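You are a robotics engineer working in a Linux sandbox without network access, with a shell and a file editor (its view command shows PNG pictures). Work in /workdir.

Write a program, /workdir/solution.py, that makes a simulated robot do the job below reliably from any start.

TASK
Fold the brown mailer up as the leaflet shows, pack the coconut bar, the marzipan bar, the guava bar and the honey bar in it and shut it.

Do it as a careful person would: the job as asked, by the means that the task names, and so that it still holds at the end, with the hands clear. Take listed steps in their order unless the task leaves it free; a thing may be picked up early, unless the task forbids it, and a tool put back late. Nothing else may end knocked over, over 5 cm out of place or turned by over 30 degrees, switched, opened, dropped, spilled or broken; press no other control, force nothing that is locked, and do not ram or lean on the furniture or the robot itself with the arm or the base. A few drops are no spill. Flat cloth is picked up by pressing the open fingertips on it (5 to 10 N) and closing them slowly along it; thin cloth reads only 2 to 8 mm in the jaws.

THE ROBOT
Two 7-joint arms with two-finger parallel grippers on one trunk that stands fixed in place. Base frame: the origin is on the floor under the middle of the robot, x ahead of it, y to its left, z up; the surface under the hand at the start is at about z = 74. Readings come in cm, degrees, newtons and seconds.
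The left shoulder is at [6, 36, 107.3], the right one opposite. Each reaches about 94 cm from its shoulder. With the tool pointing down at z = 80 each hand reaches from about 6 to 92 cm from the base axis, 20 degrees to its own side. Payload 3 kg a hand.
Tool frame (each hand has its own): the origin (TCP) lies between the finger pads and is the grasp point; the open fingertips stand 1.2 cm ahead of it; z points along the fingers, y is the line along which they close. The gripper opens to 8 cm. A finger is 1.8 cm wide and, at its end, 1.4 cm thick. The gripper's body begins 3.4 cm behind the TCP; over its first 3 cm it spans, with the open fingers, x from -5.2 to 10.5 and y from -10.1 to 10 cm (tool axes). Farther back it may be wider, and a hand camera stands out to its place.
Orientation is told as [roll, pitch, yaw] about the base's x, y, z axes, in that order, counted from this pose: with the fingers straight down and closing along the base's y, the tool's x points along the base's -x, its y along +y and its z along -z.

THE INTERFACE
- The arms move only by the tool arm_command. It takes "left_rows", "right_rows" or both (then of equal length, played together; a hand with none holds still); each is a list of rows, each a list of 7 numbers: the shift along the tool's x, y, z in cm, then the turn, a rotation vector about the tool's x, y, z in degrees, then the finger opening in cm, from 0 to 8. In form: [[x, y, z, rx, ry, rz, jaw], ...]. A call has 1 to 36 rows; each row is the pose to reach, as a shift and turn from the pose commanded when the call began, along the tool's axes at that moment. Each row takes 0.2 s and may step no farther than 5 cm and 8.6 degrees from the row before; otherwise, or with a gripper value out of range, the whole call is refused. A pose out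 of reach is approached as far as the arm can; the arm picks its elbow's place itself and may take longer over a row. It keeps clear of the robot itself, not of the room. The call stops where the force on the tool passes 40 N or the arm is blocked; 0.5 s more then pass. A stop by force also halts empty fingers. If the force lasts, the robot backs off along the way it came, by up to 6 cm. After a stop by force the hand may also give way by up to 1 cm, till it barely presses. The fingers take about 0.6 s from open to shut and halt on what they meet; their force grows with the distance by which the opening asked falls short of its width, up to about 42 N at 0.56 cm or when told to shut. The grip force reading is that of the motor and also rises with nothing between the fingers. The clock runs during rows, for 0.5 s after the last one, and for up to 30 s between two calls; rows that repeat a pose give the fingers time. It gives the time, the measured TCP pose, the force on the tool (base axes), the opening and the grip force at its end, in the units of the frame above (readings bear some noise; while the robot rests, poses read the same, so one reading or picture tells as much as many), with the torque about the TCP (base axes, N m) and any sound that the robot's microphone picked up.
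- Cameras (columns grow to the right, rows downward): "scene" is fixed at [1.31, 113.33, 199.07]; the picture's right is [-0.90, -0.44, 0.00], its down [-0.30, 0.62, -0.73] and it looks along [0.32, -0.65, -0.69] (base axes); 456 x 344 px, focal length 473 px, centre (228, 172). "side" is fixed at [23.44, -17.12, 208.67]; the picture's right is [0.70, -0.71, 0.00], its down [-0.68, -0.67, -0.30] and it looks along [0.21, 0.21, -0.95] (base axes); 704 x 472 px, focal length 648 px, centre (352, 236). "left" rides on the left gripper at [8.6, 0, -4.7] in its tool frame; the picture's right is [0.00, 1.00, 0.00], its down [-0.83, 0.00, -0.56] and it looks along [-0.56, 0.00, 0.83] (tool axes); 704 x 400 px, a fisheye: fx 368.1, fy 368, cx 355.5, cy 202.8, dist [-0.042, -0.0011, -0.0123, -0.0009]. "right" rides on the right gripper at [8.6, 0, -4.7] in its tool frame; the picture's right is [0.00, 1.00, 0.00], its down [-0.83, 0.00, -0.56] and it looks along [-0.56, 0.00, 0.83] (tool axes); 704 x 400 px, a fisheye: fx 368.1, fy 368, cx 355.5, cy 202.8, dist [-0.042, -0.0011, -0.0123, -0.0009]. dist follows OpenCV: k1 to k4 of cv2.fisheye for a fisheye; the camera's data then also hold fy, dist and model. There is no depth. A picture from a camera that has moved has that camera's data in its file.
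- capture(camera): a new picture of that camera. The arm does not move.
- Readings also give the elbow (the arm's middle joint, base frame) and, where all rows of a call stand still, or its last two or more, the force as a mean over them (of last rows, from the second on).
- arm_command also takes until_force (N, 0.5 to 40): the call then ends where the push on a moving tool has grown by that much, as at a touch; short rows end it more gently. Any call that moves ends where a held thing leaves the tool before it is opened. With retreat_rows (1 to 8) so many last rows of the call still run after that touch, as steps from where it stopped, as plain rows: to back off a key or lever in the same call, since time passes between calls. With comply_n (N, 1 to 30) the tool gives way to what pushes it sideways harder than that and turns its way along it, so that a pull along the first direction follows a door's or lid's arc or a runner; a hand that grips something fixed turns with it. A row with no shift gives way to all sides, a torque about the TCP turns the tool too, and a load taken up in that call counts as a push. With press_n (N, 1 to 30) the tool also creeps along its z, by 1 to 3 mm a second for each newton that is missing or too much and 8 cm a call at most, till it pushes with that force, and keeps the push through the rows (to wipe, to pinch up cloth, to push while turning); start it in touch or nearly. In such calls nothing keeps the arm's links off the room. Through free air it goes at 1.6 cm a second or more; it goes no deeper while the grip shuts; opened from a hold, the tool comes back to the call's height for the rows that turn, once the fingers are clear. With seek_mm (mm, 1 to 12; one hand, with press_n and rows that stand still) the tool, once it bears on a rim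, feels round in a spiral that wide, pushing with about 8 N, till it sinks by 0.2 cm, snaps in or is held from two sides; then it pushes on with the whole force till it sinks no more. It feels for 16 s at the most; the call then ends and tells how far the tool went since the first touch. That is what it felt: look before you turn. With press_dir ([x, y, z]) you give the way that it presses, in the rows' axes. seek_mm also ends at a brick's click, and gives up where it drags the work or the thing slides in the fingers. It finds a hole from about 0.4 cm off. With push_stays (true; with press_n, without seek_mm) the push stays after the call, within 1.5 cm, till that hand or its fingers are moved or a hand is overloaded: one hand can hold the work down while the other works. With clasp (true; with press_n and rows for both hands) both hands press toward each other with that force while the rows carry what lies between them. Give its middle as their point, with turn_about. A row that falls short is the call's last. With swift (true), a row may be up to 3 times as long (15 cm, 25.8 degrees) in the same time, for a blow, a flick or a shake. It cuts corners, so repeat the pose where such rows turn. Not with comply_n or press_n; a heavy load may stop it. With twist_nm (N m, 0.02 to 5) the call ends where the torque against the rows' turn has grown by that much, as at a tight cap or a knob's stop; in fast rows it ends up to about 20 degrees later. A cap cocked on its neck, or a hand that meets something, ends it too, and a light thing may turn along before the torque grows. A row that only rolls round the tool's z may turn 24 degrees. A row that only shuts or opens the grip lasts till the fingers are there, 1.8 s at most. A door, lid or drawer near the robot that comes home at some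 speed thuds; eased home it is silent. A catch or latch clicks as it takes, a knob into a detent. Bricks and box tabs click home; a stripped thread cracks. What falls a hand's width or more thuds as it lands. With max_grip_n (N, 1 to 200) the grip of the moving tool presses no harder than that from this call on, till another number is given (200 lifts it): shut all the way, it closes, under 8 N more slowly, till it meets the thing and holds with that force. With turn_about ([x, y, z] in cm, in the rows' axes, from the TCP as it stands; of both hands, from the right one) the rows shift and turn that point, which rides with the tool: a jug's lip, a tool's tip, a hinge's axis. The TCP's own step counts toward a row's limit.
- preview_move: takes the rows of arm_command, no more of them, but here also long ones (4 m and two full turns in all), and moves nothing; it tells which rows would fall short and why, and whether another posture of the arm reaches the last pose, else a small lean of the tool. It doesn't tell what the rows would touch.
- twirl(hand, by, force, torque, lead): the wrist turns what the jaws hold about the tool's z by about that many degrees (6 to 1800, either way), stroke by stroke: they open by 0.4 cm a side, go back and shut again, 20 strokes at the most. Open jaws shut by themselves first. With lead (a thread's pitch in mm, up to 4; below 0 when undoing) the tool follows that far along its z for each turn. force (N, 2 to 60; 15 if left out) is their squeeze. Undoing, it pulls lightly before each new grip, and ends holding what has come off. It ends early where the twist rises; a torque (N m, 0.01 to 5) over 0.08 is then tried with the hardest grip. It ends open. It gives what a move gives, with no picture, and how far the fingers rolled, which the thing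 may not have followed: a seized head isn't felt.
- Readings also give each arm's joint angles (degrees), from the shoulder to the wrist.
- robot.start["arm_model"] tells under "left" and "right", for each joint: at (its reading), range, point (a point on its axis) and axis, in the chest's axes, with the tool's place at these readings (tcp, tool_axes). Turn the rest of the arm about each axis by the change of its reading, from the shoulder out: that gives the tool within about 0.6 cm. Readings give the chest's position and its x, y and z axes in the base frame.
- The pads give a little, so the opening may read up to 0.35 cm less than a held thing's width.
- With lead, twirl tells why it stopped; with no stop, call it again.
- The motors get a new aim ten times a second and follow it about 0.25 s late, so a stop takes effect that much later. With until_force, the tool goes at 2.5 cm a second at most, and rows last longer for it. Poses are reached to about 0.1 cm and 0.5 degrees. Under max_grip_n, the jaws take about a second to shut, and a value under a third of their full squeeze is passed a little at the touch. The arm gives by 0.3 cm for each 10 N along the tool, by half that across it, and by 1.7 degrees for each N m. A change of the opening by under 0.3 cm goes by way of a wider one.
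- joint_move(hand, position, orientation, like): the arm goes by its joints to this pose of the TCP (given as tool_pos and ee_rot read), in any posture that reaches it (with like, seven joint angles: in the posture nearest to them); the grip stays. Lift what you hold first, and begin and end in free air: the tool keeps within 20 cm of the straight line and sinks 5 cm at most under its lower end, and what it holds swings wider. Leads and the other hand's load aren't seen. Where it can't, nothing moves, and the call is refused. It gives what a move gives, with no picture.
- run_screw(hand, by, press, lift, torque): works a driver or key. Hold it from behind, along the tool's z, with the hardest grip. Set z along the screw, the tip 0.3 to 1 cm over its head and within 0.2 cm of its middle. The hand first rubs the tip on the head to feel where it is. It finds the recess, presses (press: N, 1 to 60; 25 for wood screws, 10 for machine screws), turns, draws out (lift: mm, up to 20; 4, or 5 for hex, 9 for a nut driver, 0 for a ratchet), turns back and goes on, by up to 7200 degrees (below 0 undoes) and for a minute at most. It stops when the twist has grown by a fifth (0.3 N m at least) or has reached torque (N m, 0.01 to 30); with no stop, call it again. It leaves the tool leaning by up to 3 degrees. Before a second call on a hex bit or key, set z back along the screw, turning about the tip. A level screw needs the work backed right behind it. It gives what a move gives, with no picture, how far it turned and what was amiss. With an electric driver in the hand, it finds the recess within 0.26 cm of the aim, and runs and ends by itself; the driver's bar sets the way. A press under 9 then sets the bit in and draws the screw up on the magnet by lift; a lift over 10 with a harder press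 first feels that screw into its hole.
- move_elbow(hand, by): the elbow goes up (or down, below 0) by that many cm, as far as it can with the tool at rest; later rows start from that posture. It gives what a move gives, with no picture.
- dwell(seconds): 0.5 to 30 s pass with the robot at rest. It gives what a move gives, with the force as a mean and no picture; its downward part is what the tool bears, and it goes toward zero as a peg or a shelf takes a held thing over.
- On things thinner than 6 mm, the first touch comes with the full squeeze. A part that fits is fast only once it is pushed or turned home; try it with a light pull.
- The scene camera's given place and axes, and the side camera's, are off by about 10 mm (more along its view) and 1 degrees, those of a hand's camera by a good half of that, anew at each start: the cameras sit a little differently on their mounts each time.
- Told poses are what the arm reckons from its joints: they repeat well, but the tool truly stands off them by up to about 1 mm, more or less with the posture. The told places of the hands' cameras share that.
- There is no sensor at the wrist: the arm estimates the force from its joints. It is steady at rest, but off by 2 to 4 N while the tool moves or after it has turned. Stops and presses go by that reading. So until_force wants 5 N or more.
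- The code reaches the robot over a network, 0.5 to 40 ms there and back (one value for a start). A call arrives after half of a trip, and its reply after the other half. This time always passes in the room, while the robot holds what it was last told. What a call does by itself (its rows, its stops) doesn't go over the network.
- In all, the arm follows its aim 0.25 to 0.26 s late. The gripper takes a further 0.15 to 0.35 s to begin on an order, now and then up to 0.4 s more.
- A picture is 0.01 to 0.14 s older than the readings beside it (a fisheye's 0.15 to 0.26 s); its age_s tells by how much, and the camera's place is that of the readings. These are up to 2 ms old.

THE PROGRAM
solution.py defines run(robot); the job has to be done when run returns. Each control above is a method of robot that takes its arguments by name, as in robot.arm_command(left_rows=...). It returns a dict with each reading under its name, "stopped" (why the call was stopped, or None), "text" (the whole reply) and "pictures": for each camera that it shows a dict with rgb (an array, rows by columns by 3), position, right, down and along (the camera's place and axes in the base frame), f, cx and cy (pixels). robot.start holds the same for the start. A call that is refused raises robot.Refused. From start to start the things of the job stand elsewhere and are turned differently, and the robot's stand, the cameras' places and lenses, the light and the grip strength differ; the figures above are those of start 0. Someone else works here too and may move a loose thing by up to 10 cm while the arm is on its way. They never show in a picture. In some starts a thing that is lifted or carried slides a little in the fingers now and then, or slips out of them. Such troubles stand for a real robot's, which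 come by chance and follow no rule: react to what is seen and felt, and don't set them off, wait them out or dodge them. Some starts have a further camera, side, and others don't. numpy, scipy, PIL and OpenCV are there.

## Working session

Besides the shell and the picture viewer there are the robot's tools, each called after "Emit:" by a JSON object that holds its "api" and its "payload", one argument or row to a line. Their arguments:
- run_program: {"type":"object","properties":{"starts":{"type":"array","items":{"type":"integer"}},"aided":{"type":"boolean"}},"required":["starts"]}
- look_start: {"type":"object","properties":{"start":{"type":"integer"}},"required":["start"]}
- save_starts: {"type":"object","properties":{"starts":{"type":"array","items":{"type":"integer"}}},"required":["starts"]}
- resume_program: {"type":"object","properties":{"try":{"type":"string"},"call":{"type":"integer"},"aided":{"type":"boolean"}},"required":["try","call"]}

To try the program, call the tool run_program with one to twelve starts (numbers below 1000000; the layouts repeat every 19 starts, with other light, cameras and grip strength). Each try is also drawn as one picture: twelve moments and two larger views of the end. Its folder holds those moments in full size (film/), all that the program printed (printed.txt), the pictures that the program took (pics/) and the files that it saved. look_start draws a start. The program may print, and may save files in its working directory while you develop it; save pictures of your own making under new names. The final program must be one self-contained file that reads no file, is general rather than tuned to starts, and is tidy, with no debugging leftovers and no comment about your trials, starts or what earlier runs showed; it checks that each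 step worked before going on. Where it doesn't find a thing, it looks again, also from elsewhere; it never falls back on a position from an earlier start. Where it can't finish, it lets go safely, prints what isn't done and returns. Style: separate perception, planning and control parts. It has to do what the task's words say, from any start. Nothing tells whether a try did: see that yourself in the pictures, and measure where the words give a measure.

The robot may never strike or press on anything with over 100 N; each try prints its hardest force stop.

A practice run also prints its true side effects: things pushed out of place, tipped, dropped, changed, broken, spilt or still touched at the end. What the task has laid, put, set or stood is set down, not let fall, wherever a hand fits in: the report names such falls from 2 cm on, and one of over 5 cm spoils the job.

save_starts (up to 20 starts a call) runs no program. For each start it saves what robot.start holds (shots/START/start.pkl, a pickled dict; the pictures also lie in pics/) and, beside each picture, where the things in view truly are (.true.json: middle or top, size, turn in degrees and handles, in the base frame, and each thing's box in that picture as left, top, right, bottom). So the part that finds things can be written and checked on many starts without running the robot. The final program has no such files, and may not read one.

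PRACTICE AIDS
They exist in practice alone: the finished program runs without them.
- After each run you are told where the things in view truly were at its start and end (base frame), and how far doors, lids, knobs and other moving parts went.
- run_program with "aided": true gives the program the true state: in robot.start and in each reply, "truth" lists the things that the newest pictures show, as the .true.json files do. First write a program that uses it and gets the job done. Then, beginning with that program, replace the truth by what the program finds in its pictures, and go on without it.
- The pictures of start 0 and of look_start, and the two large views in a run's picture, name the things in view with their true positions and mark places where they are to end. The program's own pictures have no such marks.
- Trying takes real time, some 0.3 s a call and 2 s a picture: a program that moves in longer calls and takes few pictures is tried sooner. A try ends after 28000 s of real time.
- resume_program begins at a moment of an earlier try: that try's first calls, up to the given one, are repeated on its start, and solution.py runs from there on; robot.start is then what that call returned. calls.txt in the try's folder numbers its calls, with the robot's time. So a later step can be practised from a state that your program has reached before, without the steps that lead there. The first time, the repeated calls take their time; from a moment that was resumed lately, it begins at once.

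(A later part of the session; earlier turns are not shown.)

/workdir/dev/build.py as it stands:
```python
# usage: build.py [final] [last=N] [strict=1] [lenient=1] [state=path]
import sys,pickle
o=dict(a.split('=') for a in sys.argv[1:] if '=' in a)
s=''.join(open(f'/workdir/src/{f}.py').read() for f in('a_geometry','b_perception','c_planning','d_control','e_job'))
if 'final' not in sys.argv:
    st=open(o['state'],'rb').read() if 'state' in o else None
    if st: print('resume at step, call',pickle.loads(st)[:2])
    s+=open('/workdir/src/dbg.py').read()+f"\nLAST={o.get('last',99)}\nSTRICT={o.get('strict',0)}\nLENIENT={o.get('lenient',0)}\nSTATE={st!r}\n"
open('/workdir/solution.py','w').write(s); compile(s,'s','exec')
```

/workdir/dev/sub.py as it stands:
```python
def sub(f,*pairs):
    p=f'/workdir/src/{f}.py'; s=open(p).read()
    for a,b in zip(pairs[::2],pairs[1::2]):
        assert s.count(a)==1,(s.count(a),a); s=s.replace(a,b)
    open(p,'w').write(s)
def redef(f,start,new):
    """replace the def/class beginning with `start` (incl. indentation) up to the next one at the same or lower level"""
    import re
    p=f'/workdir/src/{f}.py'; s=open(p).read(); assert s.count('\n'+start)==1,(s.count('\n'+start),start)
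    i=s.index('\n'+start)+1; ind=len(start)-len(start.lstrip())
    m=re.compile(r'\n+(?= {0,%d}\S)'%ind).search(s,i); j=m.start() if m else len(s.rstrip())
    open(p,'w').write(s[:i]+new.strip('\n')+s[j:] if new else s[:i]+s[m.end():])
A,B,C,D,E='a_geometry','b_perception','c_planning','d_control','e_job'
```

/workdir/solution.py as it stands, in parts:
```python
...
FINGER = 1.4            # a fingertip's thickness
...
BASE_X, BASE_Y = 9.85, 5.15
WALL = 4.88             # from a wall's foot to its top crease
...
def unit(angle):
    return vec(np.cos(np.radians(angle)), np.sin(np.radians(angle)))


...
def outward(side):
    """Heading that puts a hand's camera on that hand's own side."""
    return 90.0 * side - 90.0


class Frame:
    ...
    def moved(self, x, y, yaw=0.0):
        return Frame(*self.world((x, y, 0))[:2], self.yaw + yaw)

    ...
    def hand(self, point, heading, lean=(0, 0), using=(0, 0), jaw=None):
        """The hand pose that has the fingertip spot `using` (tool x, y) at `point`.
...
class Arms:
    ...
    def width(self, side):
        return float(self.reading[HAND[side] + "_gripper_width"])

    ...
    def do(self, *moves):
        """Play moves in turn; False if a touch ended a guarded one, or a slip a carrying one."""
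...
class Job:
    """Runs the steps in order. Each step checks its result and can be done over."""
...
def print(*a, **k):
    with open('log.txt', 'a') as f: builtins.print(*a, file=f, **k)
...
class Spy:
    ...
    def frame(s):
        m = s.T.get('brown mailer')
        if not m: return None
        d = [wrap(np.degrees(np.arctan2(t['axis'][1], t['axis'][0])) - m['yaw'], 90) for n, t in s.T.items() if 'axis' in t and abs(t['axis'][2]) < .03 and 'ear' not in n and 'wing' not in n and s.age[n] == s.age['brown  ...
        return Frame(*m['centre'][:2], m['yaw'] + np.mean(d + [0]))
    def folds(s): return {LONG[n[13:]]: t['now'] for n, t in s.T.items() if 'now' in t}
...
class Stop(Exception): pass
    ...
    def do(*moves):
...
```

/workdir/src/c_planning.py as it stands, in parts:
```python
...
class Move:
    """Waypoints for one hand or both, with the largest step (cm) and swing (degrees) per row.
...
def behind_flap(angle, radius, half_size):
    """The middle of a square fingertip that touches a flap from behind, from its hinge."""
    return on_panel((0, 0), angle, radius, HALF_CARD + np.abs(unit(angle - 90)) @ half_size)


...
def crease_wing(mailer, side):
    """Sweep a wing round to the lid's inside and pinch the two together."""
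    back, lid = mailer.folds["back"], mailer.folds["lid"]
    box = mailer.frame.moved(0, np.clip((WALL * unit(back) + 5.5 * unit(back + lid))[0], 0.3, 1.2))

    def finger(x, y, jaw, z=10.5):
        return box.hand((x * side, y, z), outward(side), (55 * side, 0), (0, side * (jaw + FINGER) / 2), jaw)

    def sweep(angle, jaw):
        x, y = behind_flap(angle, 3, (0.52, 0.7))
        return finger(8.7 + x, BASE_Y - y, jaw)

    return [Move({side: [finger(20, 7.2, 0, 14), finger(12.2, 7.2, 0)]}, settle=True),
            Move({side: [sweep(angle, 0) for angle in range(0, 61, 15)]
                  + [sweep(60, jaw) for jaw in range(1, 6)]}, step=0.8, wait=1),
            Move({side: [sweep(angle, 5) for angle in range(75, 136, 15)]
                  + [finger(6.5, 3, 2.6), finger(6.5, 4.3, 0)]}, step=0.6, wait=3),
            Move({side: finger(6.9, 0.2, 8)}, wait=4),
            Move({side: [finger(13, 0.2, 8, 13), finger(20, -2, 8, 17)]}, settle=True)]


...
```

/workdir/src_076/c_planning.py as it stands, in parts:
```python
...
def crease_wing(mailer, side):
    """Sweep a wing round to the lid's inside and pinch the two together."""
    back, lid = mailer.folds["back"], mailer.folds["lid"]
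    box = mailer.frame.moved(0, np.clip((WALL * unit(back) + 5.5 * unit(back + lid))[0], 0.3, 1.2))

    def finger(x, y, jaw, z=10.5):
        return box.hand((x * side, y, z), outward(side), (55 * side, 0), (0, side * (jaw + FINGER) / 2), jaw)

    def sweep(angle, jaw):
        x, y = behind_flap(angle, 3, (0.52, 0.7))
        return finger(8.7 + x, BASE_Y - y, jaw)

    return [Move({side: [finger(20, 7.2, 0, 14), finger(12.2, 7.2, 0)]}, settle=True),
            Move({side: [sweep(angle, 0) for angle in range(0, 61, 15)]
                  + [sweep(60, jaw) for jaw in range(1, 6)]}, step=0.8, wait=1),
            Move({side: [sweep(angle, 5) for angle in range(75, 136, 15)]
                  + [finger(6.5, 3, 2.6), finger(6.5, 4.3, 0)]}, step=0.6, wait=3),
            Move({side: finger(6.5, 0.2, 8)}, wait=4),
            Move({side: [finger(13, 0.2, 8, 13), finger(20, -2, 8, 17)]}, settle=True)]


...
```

```bash
cd /workdir && sed -n '/== 18/,$p' runs/080*/log.txt | cut -c1-190; grep -n -A32 "^def shut_lid" src/c_planning.py;  grep -n -A14 "^def press_lid" src/c_planning.py; python3 dev/build.py last=16 state=runs/074_start227/state16.pkl && cat >> solution.py <<'E'

def cw(self, side):
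    mailer = self.mailer; spy = self.robot
    back, lid = mailer.folds["back"], mailer.folds["lid"]
    box = mailer.frame.moved(0, np.clip((WALL * unit(back) + 5.5 * unit(back + lid))[0], 0.3, 1.2))
    def finger(x, y, jaw, z=10.5):
        return box.hand((x * side, y, z), outward(side), (55 * side, 0), (0, side * (jaw + FINGER) / 2), jaw)
    def sweep(angle, jaw):
        x, y = behind_flap(angle, 3, (0.52, 0.7))
        return finger(8.7 + x, BASE_Y - y, jaw)
    self.arms.do(*crease_wing(mailer, side)[:2])
    for v in 'abc':
      for x in (5.9, 6.2, 6.5, 6.8, 7.1):
        self.arms.do(Move({side: [sweep(angle, 5) for angle in range(75, 136, 15)] + [finger(x, 3, 2.6), finger(x, 4.3, 0)]}, step=0.6, wait=3))
        w = self.arms.width(side); a = spy.folds()['wing', side]
        if v == 'a': self.arms.do(Move({side: finger(x, 0.2, 8)}, wait=4))
        if v == 'b': self.arms.do(Move({side: finger(x, -0.7, 8)}, wait=4))
        if v == 'c': self.arms.do(Move({side: finger(x, 0.2, 8, 11.7)}, wait=4))
        b = spy.folds()['wing', side]
        self.arms.do(Move({side: [finger(x + 2, -0.5, 8), finger(10.5, 0.2, 7)]}))
        print('RES', v, x, f'{w:.2f} {a:.0f} {b:.1f}', f"{spy.folds()['wing', side]:.1f}")
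Job.crease_wing = cw
E
```

```text
== 18 shut the lid call 401 t=731
    .402/0 l[1,2,1]j7.98 r[1,0,-4]j3.46 [-0.3,-0.2,-0.3]  
    .403/1 l[1,2,1]j7.98 r[-1,1,-3]j3.46 [-0.3,-0.2,-0.2]  
    .404/0 l[1,1,0]j7.98 r[1,-1,-2]j7.94 [-0.3,-0.2,-0.3]  
  look 407 q=0.93 0s moved [-0.2,-0.1,-0.1] err [0.1,0.1,0.1] L=-2(1)
    .408/0 l[2,3,0]j4.27 r[0,1,-3]j7.94 [-0.1,-0.1,-0.1]  
    .411/0 l[3,2,0]j4.27 r[1,2,-3]j7.94 [-0.1,-0.1,-0.1]  
    .412/0 l[2,1,3]j4.27 r[0,1,-3]j7.94 [-0.1,0.1,-0.1]  B=89 L=50 T=75
    .413/0 l[3,2,3]j4.30 r[1,1,-2]j7.94 [-0.1,0.1,-0.8]  
    .414/0 l[2,1,4]j4.30 r[0,1,-3]j7.94 [-0.1,0.2,-0.8]  T=72
    .415/0 l[0,-4,5]j4.34 r[0,6,-3]j7.98 [-0.1,0.6,-1.3]  L=77 T=99
    .416/0 l[2,4,2]j5.14 r[-1,1,-2]j7.94 [-0.1,0.4,-0.1]  T=94
    .417/0 l[3,4,2]j5.14 r[-1,1,-2]j7.94 [-0.1,0.4,-0.1]  
    .418/0 l[3,4,3]j8.01 r[-1,0,-2]j7.94 [-0.1,0.1,-0.1]  
    .419/0 l[3,2,4]j7.98 r[0,0,-1]j7.94 [-0.1,0.1,-0.1]  L=91 T=88
    .420/0 l[2,3,0]j8.01 r[0,0,-2]j7.94 [-0.1,0.1,-0.1]  
    .421/0 l[1,3,1]j8.01 r[0,-1,-1]j7.94 [-0.1,0.1,-0.1]  
  look 423 q=0.99 0s moved [-0.0,0.1,-0.2] err [0.1,-0.0,-0.1] L=86(91)
    .424/0 l[0,1,1]j8.01 r[0,0,-2]j7.94 [-0.1,0.0,0.1]  
    .425/1 l[-2,-1,6]j8.01 r[-1,-1,-3]j7.94 [-0.1,0.0,0.1]  L=94 T=86
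    .426/0 l[0,1,-2]j8.01 r[0,-1,-2]j7.94 [-0.1,0.0,0.1]  
    .427/0 l[2,1,0]j8.01 r[-1,0,-3]j7.94 [-0.1,0.0,0.1]  
  look 429 q=0.99 0s moved [0.0,0.0,0.0] err [0.1,0.0,-0.1] L=86(93)
== end call 429 t 784.6
  folds lfe=89 li=89 lt=90 lo=89 F=84 lbe=89 B=89 lw=100 L=93 rfe=89 rw=93 rbe=89 rt=90 ro=89 ri=89 T=86
643:def shut_lid(mailer):
644-    """The left hand folds lid and tuck over together and steers the tuck behind the front wall.
645-
646-    The right hand backs the box up from behind while the tuck is bent furthest.
647-    """
648-    box, start = mailer.frame, mailer.folds["lid"]
649-
650-    def hinge(lid):
651-        return np.interp(lid, [10, 35], [5.3, 5.6]), HALF_CARD + WALL
652-
653-    def roof(y, z, using, jaw, lean=15):
654-        return box.hand((-2, y, z), outward(LEFT), (-6, -lean), (0, using), jaw)
655-
656-    def on_tuck(lid, tuck, shift=(0, 0), jaw=4.3):
657-        early = lid + tuck < 105
658-        spot = on_panel(hinge(lid) + LID * unit(90 + lid), 90 + lid + tuck, 3.5 if early else 2.1)
659-        return roof(*spot + shift, -jaw / 2 - FINGER * early, jaw)
660-
661-    def on_lid(lid, jaw=8, lean=2, depth=0):
662-        return roof(*on_panel(hinge(lid), 90 + lid, 5.5, HALF_CARD - depth), jaw / 2, jaw, lean)
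663-
664-    def backing(x, y, z):
665-        return box.hand((x, y, z), 90, (0, 34), (-HALF_FINGER, 0), 8)
666-
667-    tipping = ((0, 40), (3, 52), (7, 65), (12, 78), (20, 86), (35, 73), (50, 60))
668-    if start > 15:
669-        tipping = (min(start, 50), 60), (50, 60)
670-    behind = 2.2 * (start <= 15)
671-    tucking = ((51, 72), (52, 85), (54, 98), (56, 110), (62, 110), (68, 108), (74, 106))
672-    return [Move({RIGHT: [box.hand((28, 0, 14), outward(RIGHT), jaw=8), backing(26, 9, 8)],
673-                  LEFT: [box.hand((-20, 0, 23), outward(LEFT), jaw=4.3), on_tuck(*tipping[0], (behind, 4))]},
674-                 settle=True),
675-            Move({LEFT: on_tuck(*tipping[0], (behind, 0))}, step=2),
687:def press_lid(box):
688-    """Press the lid's front edge home with both fingertips."""
689-    def press(z):
690-        return box.hand((0, -3.4, z), -90, jaw=8)
691-
692-    return [Move({LEFT: press(10)}, settle=True),
693-            Move({LEFT: press(4.6)}, step=0.3, wait=2, until_force=18),
694-            Move({LEFT: press(12)}, settle=True)]
resume at step, call (16, 379)
```

Emit:
{"api": "resume_program", "payload": {
  "try": "074_start227",
  "call": 379,
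  "aided": true
}}

```text
start 227: the program ran to its end; ended at 802 s after 47 calls; force stops 0; side effects: parcel front is still touched; picture: runs/081_start227/film.png
truly, at the start (base frame, cm): brown mailer middle [41.2, -14.3, 74.1], turned 128.0 degrees; coconut bar middle [45.3, 6.7, 74.8], turned -75.0 degrees; brown mailer inside top [40.9, -14.6, 74.3], turned 128.0 degrees; marzipan bar middle [50.2, 18.3, 74.8], turned -11.0 degrees; guava bar middle [34.7, -42.3, 74.8], turned 129.0 degrees; honey bar middle [65.1, -30.1, 74.8], turned -137.0 degrees; leaflet middle [80.1, -2.3, 87.3], turned -88.0 degrees; brown mailer left back ear middle [42.5, -28.2, 74.1], turned to 0.0 degrees (shut 90.0, open 0.0); brown mailer left lid wing middle [35.6, -31.9, 74.1], turned to 0.0 degrees (shut 90.0, open 0.0); brown mailer left inner wall middle [52.1, -28.4, 74.1], turned to 0.0 degrees (shut 90.0, open 0.0); brown mailer left wall top middle [50.4, -26.3, 74.1], turned to -0.0 degrees (shut 90.0, open 0.0); brown mailer left outer wall middle [48.7, -24.1, 74.1], turned to -0.0 degrees (shut 90.0, open 0.0); brown mailer front wall middle [47.2, -9.7, 74.1], turned to 0.0 degrees (shut 90.0, open 0.0); brown mailer right front ear middle [39.9, -0.5, 74.1], turned to -0.0 degrees (shut 90.0, open 0.0); brown mailer left front ear middle [54.2, -19.0, 74.1], turned to -0.0 degrees (shut 90.0, open 0.0); brown mailer lid middle [29.3, -23.6, 74.1], turned to -0.0 degrees (shut 90.0, open 0.0)
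truly, at the end (base frame, cm): brown mailer middle [46.7, -0.2, 74.2], turned -91.0 degrees; brown mailer inside top [47.1, -0.2, 74.3], turned -91.0 degrees; marzipan bar middle [45.8, 1.5, 75.1], turned -1.0 degrees; guava bar middle [46.0, -5.9, 75.2], turned -1.0 degrees; honey bar middle [45.8, -2.2, 75.1], turned 179.0 degrees; brown mailer right lid wing middle [50.9, -8.6, 84.3], turned to 103.5 degrees (shut 90.0, open 0.0); brown mailer left inner wall middle [46.9, 8.9, 76.7], turned to 88.9 degrees (shut 90.0, open 0.0); brown mailer left wall top middle [46.9, 9.3, 79.1], turned to 90.3 degrees (shut 90.0, open 0.0); brown mailer left outer wall middle [46.9, 9.6, 76.6], turned to 89.4 degrees (shut 90.0, open 0.0); brown mailer front wall middle [41.5, -0.1, 76.6], turned to 89.0 degrees (shut 90.0, open 0.0); brown mailer right wall top middle [46.4, -9.8, 79.1], turned to 90.4 degrees (shut 90.0, open 0.0); brown mailer left back ear middle [50.1, 9.2, 76.7], turned to 89.4 degrees (shut 90.0, open 0.0); brown mailer right back ear middle [49.6, -9.8, 76.7], turned to 89.4 degrees (shut 90.0, open 0.0); brown mailer right outer wall middle [46.4, -10.1, 76.6], turned to 89.4 degrees (shut 90.0, open 0.0); brown mailer right inner wall middle [46.5, -9.4, 76.7], turned to 88.8 degrees (shut 90.0, open 0.0); brown mailer lid middle [52.8, -0.4, 84.0], turned to 0.8 degrees (shut 90.0, open 0.0)
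truly, parts that move: brown mailer left back ear turns from 90 (shut) to 0 (open) degrees: 0 at the start, 0 to 89.4 on the way, 89.4 at the end; brown mailer left lid wing turns from 90 (shut) to 0 (open) degrees: 0 at the start, 0 to 0.4 on the way, 0.4 at the end; brown mailer left inner wall turns from 90 (shut) to 0 (open) degrees: 0 at the start, 0 to 88.9 on the way, 88.9 at the end; brown mailer left wall top turns from 90 (shut) to 0 (open) degrees: -0 at the start, -0 to 90.4 on the way, 90.3 at the end; brown mailer left outer wall turns from 90 (shut) to 0 (open) degrees: -0 at the start, -0 to 89.4 on the way, 89.4 at the end; brown mailer front wall turns from 90 (shut) to 0 (open) degrees: 0 at the start, 0 to 90 on the way, 89 at the end; brown mailer right front ear turns from 90 (shut) to 0 (open) degrees: -0 at the start, -0 to 89.4 on the way, 89.4 at the end; brown mailer left front ear turns from 90 (shut) to 0 (open) degrees: -0 at the start, -0 to -0 on the way, -0 at the end
```

```bash
cd /workdir && grep -E "RES|!!|TROU|Error" runs/081*/log.txt | cut -c1-200
```

```text
RES a 5.9 0.56 172 92.9 92.8
RES a 6.2 0.63 172 101.8 101.8
RES a 6.5 0.49 172 102.6 102.5
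RES a 6.8 0.45 172 103.1 102.9
RES a 7.1 0.38 172 103.2 103.1
RES b 5.9 0.59 172 103.4 103.3
RES b 6.2 0.53 172 103.5 103.4
RES b 6.5 0.49 172 103.4 103.4
RES b 6.8 0.45 172 103.5 103.4
RES b 7.1 0.38 172 103.7 103.4
RES c 5.9 0.59 172 103.6 103.5
RES c 6.2 0.53 172 103.6 103.5
RES c 6.5 0.49 172 103.6 103.5
RES c 6.8 0.45 172 103.6 103.5
RES c 7.1 0.42 172 103.6 103.5
```

```bash
cd /workdir && python3 - <<'E'
exec(open('dev/sub.py').read())
sub(C,"Move({side: finger(6.9, 0.2, 8)}, wait=4),","Move({side: finger(6.5, 0.2, 8)}, wait=4),")
E
sed -n '/^# Bars ---/,/^def crease_tuck/p' src/c_planning.py
```

```text
# Bars ------------------------------------------------------------------------

GRIP_Z = 0.8            # the fingertips' height over a held bar's underside
CARRY_Z = 3.6


def footprint(bar, box):
    """A bar's least and greatest x and y in the mailer's frame."""
    corners = box.local(bar.frame.world(bar.size * list(itertools.product((-0.5, 0.5), (-0.5, 0.5), [0]))))
    return corners[:, :2].min(axis=0), corners[:, :2].max(axis=0)


def is_inside(bar, box):
    return (np.abs(box.local(bar.frame.origin)[:2]) < (BASE_X - 0.3, BASE_Y)).all()


def is_stowed(bar, box):
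    """Whether a bar in the box leaves room for the wings and the tuck flap."""
    low, high = footprint(bar, box)
    return max(-low[0], high[0]) < 7.7 and low[1] > -4.7


def is_hemmed_in(bar, mailer):
    """Whether a hand that takes this bar would brush the raised mailer."""
    return mailer.folds["back"] > 45 and abs(mailer.frame.local(bar.frame.origin)[0]) < 24


def is_in_the_way(xy, box, table):
    """Whether a bar here would meet the sliding mailer or the working hands."""
    route = [box] + slide_route(box, table)
    swept = np.concatenate([Mailer(pivot_between(start, end, share).moved(0, -PIVOT)).rims()[0][:, :2]
                            for start, end in zip(route, route[1:]) for share in np.linspace(0.1, 1, 15)])
    return abs(table.local((*xy, 0))[0]) < WORK_ROOM or np.linalg.norm(swept - xy, axis=1).min() < 5


def parking_place(bar, others, box, table):
    """The nearest free place for a bar, on its own side of the mailer."""
    side = side_of(bar, box, table)
    first = max(8, 40 - table.xy[0])
    places = [table.moved(side * x, first + y) for x in (33, 39, 45, 51) for y in range(0, 21, 4)]
    for place in sorted(places, key=lambda place: np.linalg.norm(place.xy - bar.frame.xy)):
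        if (all(np.linalg.norm(place.xy - other.frame.xy) > 9 for other in others)
                and not is_in_the_way(place.xy, box, table)):
            return place
    raise Trouble("there is no free place to put a bar aside")


def side_of(bar, box, table):
    return RIGHT if table.local(bar.frame.origin)[0] > table.local(box.moved(0, PIVOT).origin)[0] else LEFT


def over_bar(bar, side, z, jaw):
    handy = FACING + 45 * side - 90
    return bar.frame.hand((0, 0, z), handy + wrap(bar.frame.yaw - handy, 180) - bar.frame.yaw, jaw=jaw)


def make_way(bar, side):
    """Where the other hand waits while this one works on the bar."""
    return Frame(45, side * max(side * bar.frame.xy[1] + 35, 24), FACING).hand((0, 0, 22), -45 * side - 90, jaw=8)


def reach_bar(bar, side, pose):
    """Come down over a bar, feeling for anything that stands in the hand's way."""
    return [Move({side: [raised(pose), over_bar(bar, side, 16, 8)], -side: make_way(bar, side)}, settle=True),
            Move({side: over_bar(bar, side, 5.5, 8)}, step=0.5, settle=True, until_force=10)]


def open_spot(bar, others, mailer):
    """Where to drag a bar that the hand cannot get at, away from the others, in the mailer's frame."""
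    box = mailer.frame
    x, y, _ = box.local(bar.frame.origin)
    if is_hemmed_in(bar, mailer):
        spots = [(27 * np.sign(x), max(y, -3) + shift) for shift in (0, 4, 8)]
    else:
        spots = [(x, y + shift) for shift in (-7, 7) if y + shift > -4] + [(x + 7 * np.sign(x), y)]
    return max(spots, key=lambda spot: min(8, *[np.linalg.norm(box.moved(*spot).xy - other.frame.xy)
                                                for other in others]))


def touch_bar(bar, box, side, pose):
    """Bring the shut fingers down on the top of a bar that they cannot get round."""
    ahead, aside = np.abs(bar.frame.xy - box.xy)
    stance = (outward(side), (12 * side, 0)) if aside > 17 and ahead < 14 else (-90, (0, -8))

    def over(z):
        return Frame(*bar.frame.xy, box.yaw if is_inside(bar, box) else FACING).hand((0, 0, z), *stance, jaw=0)

    return [Move({side: [raised(pose), over(14), over(5)], -side: make_way(bar, side)}, settle=True),
            Move({side: over(1)}, step=0.25, until_force=8)]


def drag_bar(shift, side, pose):
    """Slide the bar under the fingertips, which are at `pose`, by pressing on it."""
    there = pose._replace(pos=pose.pos + (*shift, 0))
    return [Move({side: [pose] * 6 + [there]}, step=0.7, settle=True, press_n=8),
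            Move({side: raised(there)}, settle=True)]


def straddle_bar(bar, side):
    over = partial(over_bar, bar, side)
    jaw = bar.size[1] + 1.6
    return [Move({side: [over(6, None), over(5.5, jaw)]}, settle=True),
            Move({side: over(GRIP_Z, jaw)}, step=0.5, until_force=10)]


def lift_bar(bar, side):
    return [Move({side: over_bar(bar, side, GRIP_Z, 0)}, wait=3, max_grip_n=BAR_GRIP_N),
            Move({side: over_bar(bar, side, CARRY_Z, 0)}, step=1.5, carry=True)]


def park_bar(bar, place, side):
    def over(z, jaw=0):
        return place.hand((0, 0, z), -90, jaw=jaw)

    return [Move({side: over(CARRY_Z)}, step=2.5, settle=True, carry=True),
            Move({side: over(GRIP_Z + 0.05)}, step=0.8, wait=1, carry=True),
            Move({side: over(GRIP_Z + 0.05, bar.size[1] + 1.6)}, wait=2),
            Move({side: [over(5.5, None), over(10, 8)]}, settle=True, max_grip_n=FULL_GRIP_N)]


def lower_bar(pose, side):
    return Move({side: at_height(pose, GRIP_Z)._replace(jaw=None)}, step=0.5, until_force=8)


def free_slot(packed, box, side):
    """Where the next bar goes: the x of a free place on the floor, else on the others, and its height."""
    spans = [[corner[0] for corner in footprint(bar, box)] for bar in packed]
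    for x in (side * OUTER_SLOT, side * INNER_SLOT, -side * OUTER_SLOT, -side * INNER_SLOT):
        room = 3.2 if abs(x) == OUTER_SLOT else 1.5
        if all(high < x - room or low > x + room for low, high in spans):
            return x, 0
    middles = np.mean(spans, axis=1)
    bare = [x for x in middles if (np.abs(middles - x) < 2).sum() == 1] or [-INNER_SLOT * 2 * np.sign(middles[0])]
    return np.clip(min(bare, key=abs), -2 * INNER_SLOT, 2 * INNER_SLOT), BAR[2]


def pack_bar(bar, box, slot, height, side):
    """Set a bar in the box, across it, `slot` cm from the middle and `height` over the floor.

    Next to a side wall the hand leans inward to keep its finger off the wall; in the
    middle it stays just high enough for its fingers to clear the neighbouring bars.
    """
    outer = abs(slot) == OUTER_SLOT
    inward = -np.sign(slot) * outer
    low = max(1.6 if outer else 2.15, height + 1.3)

    def over(z, shift=0, jaw=0):
        return box.hand((slot + inward * shift, SLOT_Y, z), -90, (13 * inward, 0), jaw=jaw)

    def beside(x, z):
        return box.hand((x * side, -1.5, z), -90)

    jaw, clear = bar.size[1] + 0.6, 7.3
    return [Move({side: [beside(23, CARRY_Z), beside(14.5, CARRY_Z), beside(13, clear), over(clear, 1.1)]},
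                 step=2.5, settle=True, carry=True),
            Move({side: [over(low + 1.4, 1.1), over(low + 0.7), over(low)]}, step=0.8, wait=1, carry=True),
            Move({side: over(low, jaw=jaw)}, wait=3),
            Move({side: [over(low + 1.6, 0.5, jaw), over(clear, 1.1, jaw)]}, step=1.2)]


# Lid -------------------------------------------------------------------------

def leaning_hold(mailer, side):
    """Pinch the front wall near its end, leaning outward to leave room for the other hand."""
    box = mailer.frame
    pinch = partial(wall_pinch, box, side, 7 * side, lean=18)
    way = [box.hand((22 * side, -9, 12), outward(side), (18 * side, 0), jaw=3),
           pinch(-9, 7.5, 3), pinch(-5.4, 7, 3), pinch(-5.4, 2.6, 3)]
    return Hold([Move({side: way[:3]}, settle=True),
                 Move({side: way[3]}, step=1.5),
                 Move({side: pinch(z=2.6)}, wait=3),
                 Move({side: pinch(z=2.4)}, step=0.2)],
                [Move({side: pinch(z=2.5, jaw=3)}, wait=2),
                 Move({side: way[::-1]}, step=2.5, settle=True)])


def frontal_hold(mailer, side):
    """Pinch the front wall nearer its middle, coming in under a wing that is already folded."""
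    box = mailer.frame

    def pinch(y, z, lean, jaw=3.5, x=4):
        return box.hand((x * side, y, z), outward(side), (0, -lean), jaw=jaw)

    way = [pinch(-14, 12, 10, x=18), pinch(-10, 6.3, 18), pinch(-5.6, 6.3, 18), pinch(-5.4, 4, 12),
           pinch(-5.3, 2.7, 5)]
    return Hold([Move({side: way[:3]}, settle=True),
                 Move({side: way[3:]}, step=1.5),
                 Move({side: pinch(-5.3, 2.7, 5, 0)}, wait=3),
                 Move({side: pinch(-5.3, 2.4, 5, 0)}, step=0.2)],
                [Move({side: way[-1]}, wait=2),
                 Move({side: way[::-1]}, step=2.5, settle=True)])


def crease_tuck(box):
```

```bash
cd /workdir && cat > dev/inject.py <<'E'

_pack_bar = pack_bar; _n = [0]
def pack_bar(bar, box, slot, height, side):
    moves = _pack_bar(bar, box, slot, height, side)
    k = int(re.search(r'start(\d+)', os.getcwd()).group(1)) % 8
    plan = [{0: 8.3}, {1: 7.0}, {1: 8.6}, {0: 9.5}, {3: 4.0}, {3: 8.0}, {2: 7.2, 3: 6.0}, {1: 10.4, 4: 9.4}][k]
    x = plan.get(_n[0]); _n[0] += 1
    if x is None: return moves
    print('  INJECT', x)
    h = lambda x, z, jaw=0: box.hand((x * side, -1, z), -90, jaw=jaw)
    return [Move({side: [h(23, 3.6), h(14.5, 3.6), h(13, 7.3), h(x, 7.3)]}, step=2.5, carry=True), Move({side: h(x, 7.3, 4.2)}, wait=4), Move({side: h(x, 9, 4.2)}), Move({side: h(x, 9, 0)}, wait=3)]
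E
python3 dev/build.py last=18 && cat dev/inject.py >> solution.py; cat dev/s.sh
```

```text
python3 /workdir/dev/sum.py $1 | grep -v "changed by as much\|:bars" | sed -E 's/ out of reach, approached as far as the arm can: row [0-9]+//; s/ \(the readings.*//; s/ [rl](fe|be|o|t|i)=(8[5-9]|9[0-4])//g' | cut -c1-135 | awk '{k=$0; gsub(/[0-9.,-]+/,"",k); if(/^####/){delete s} if(s[k]++<2) print}'
```

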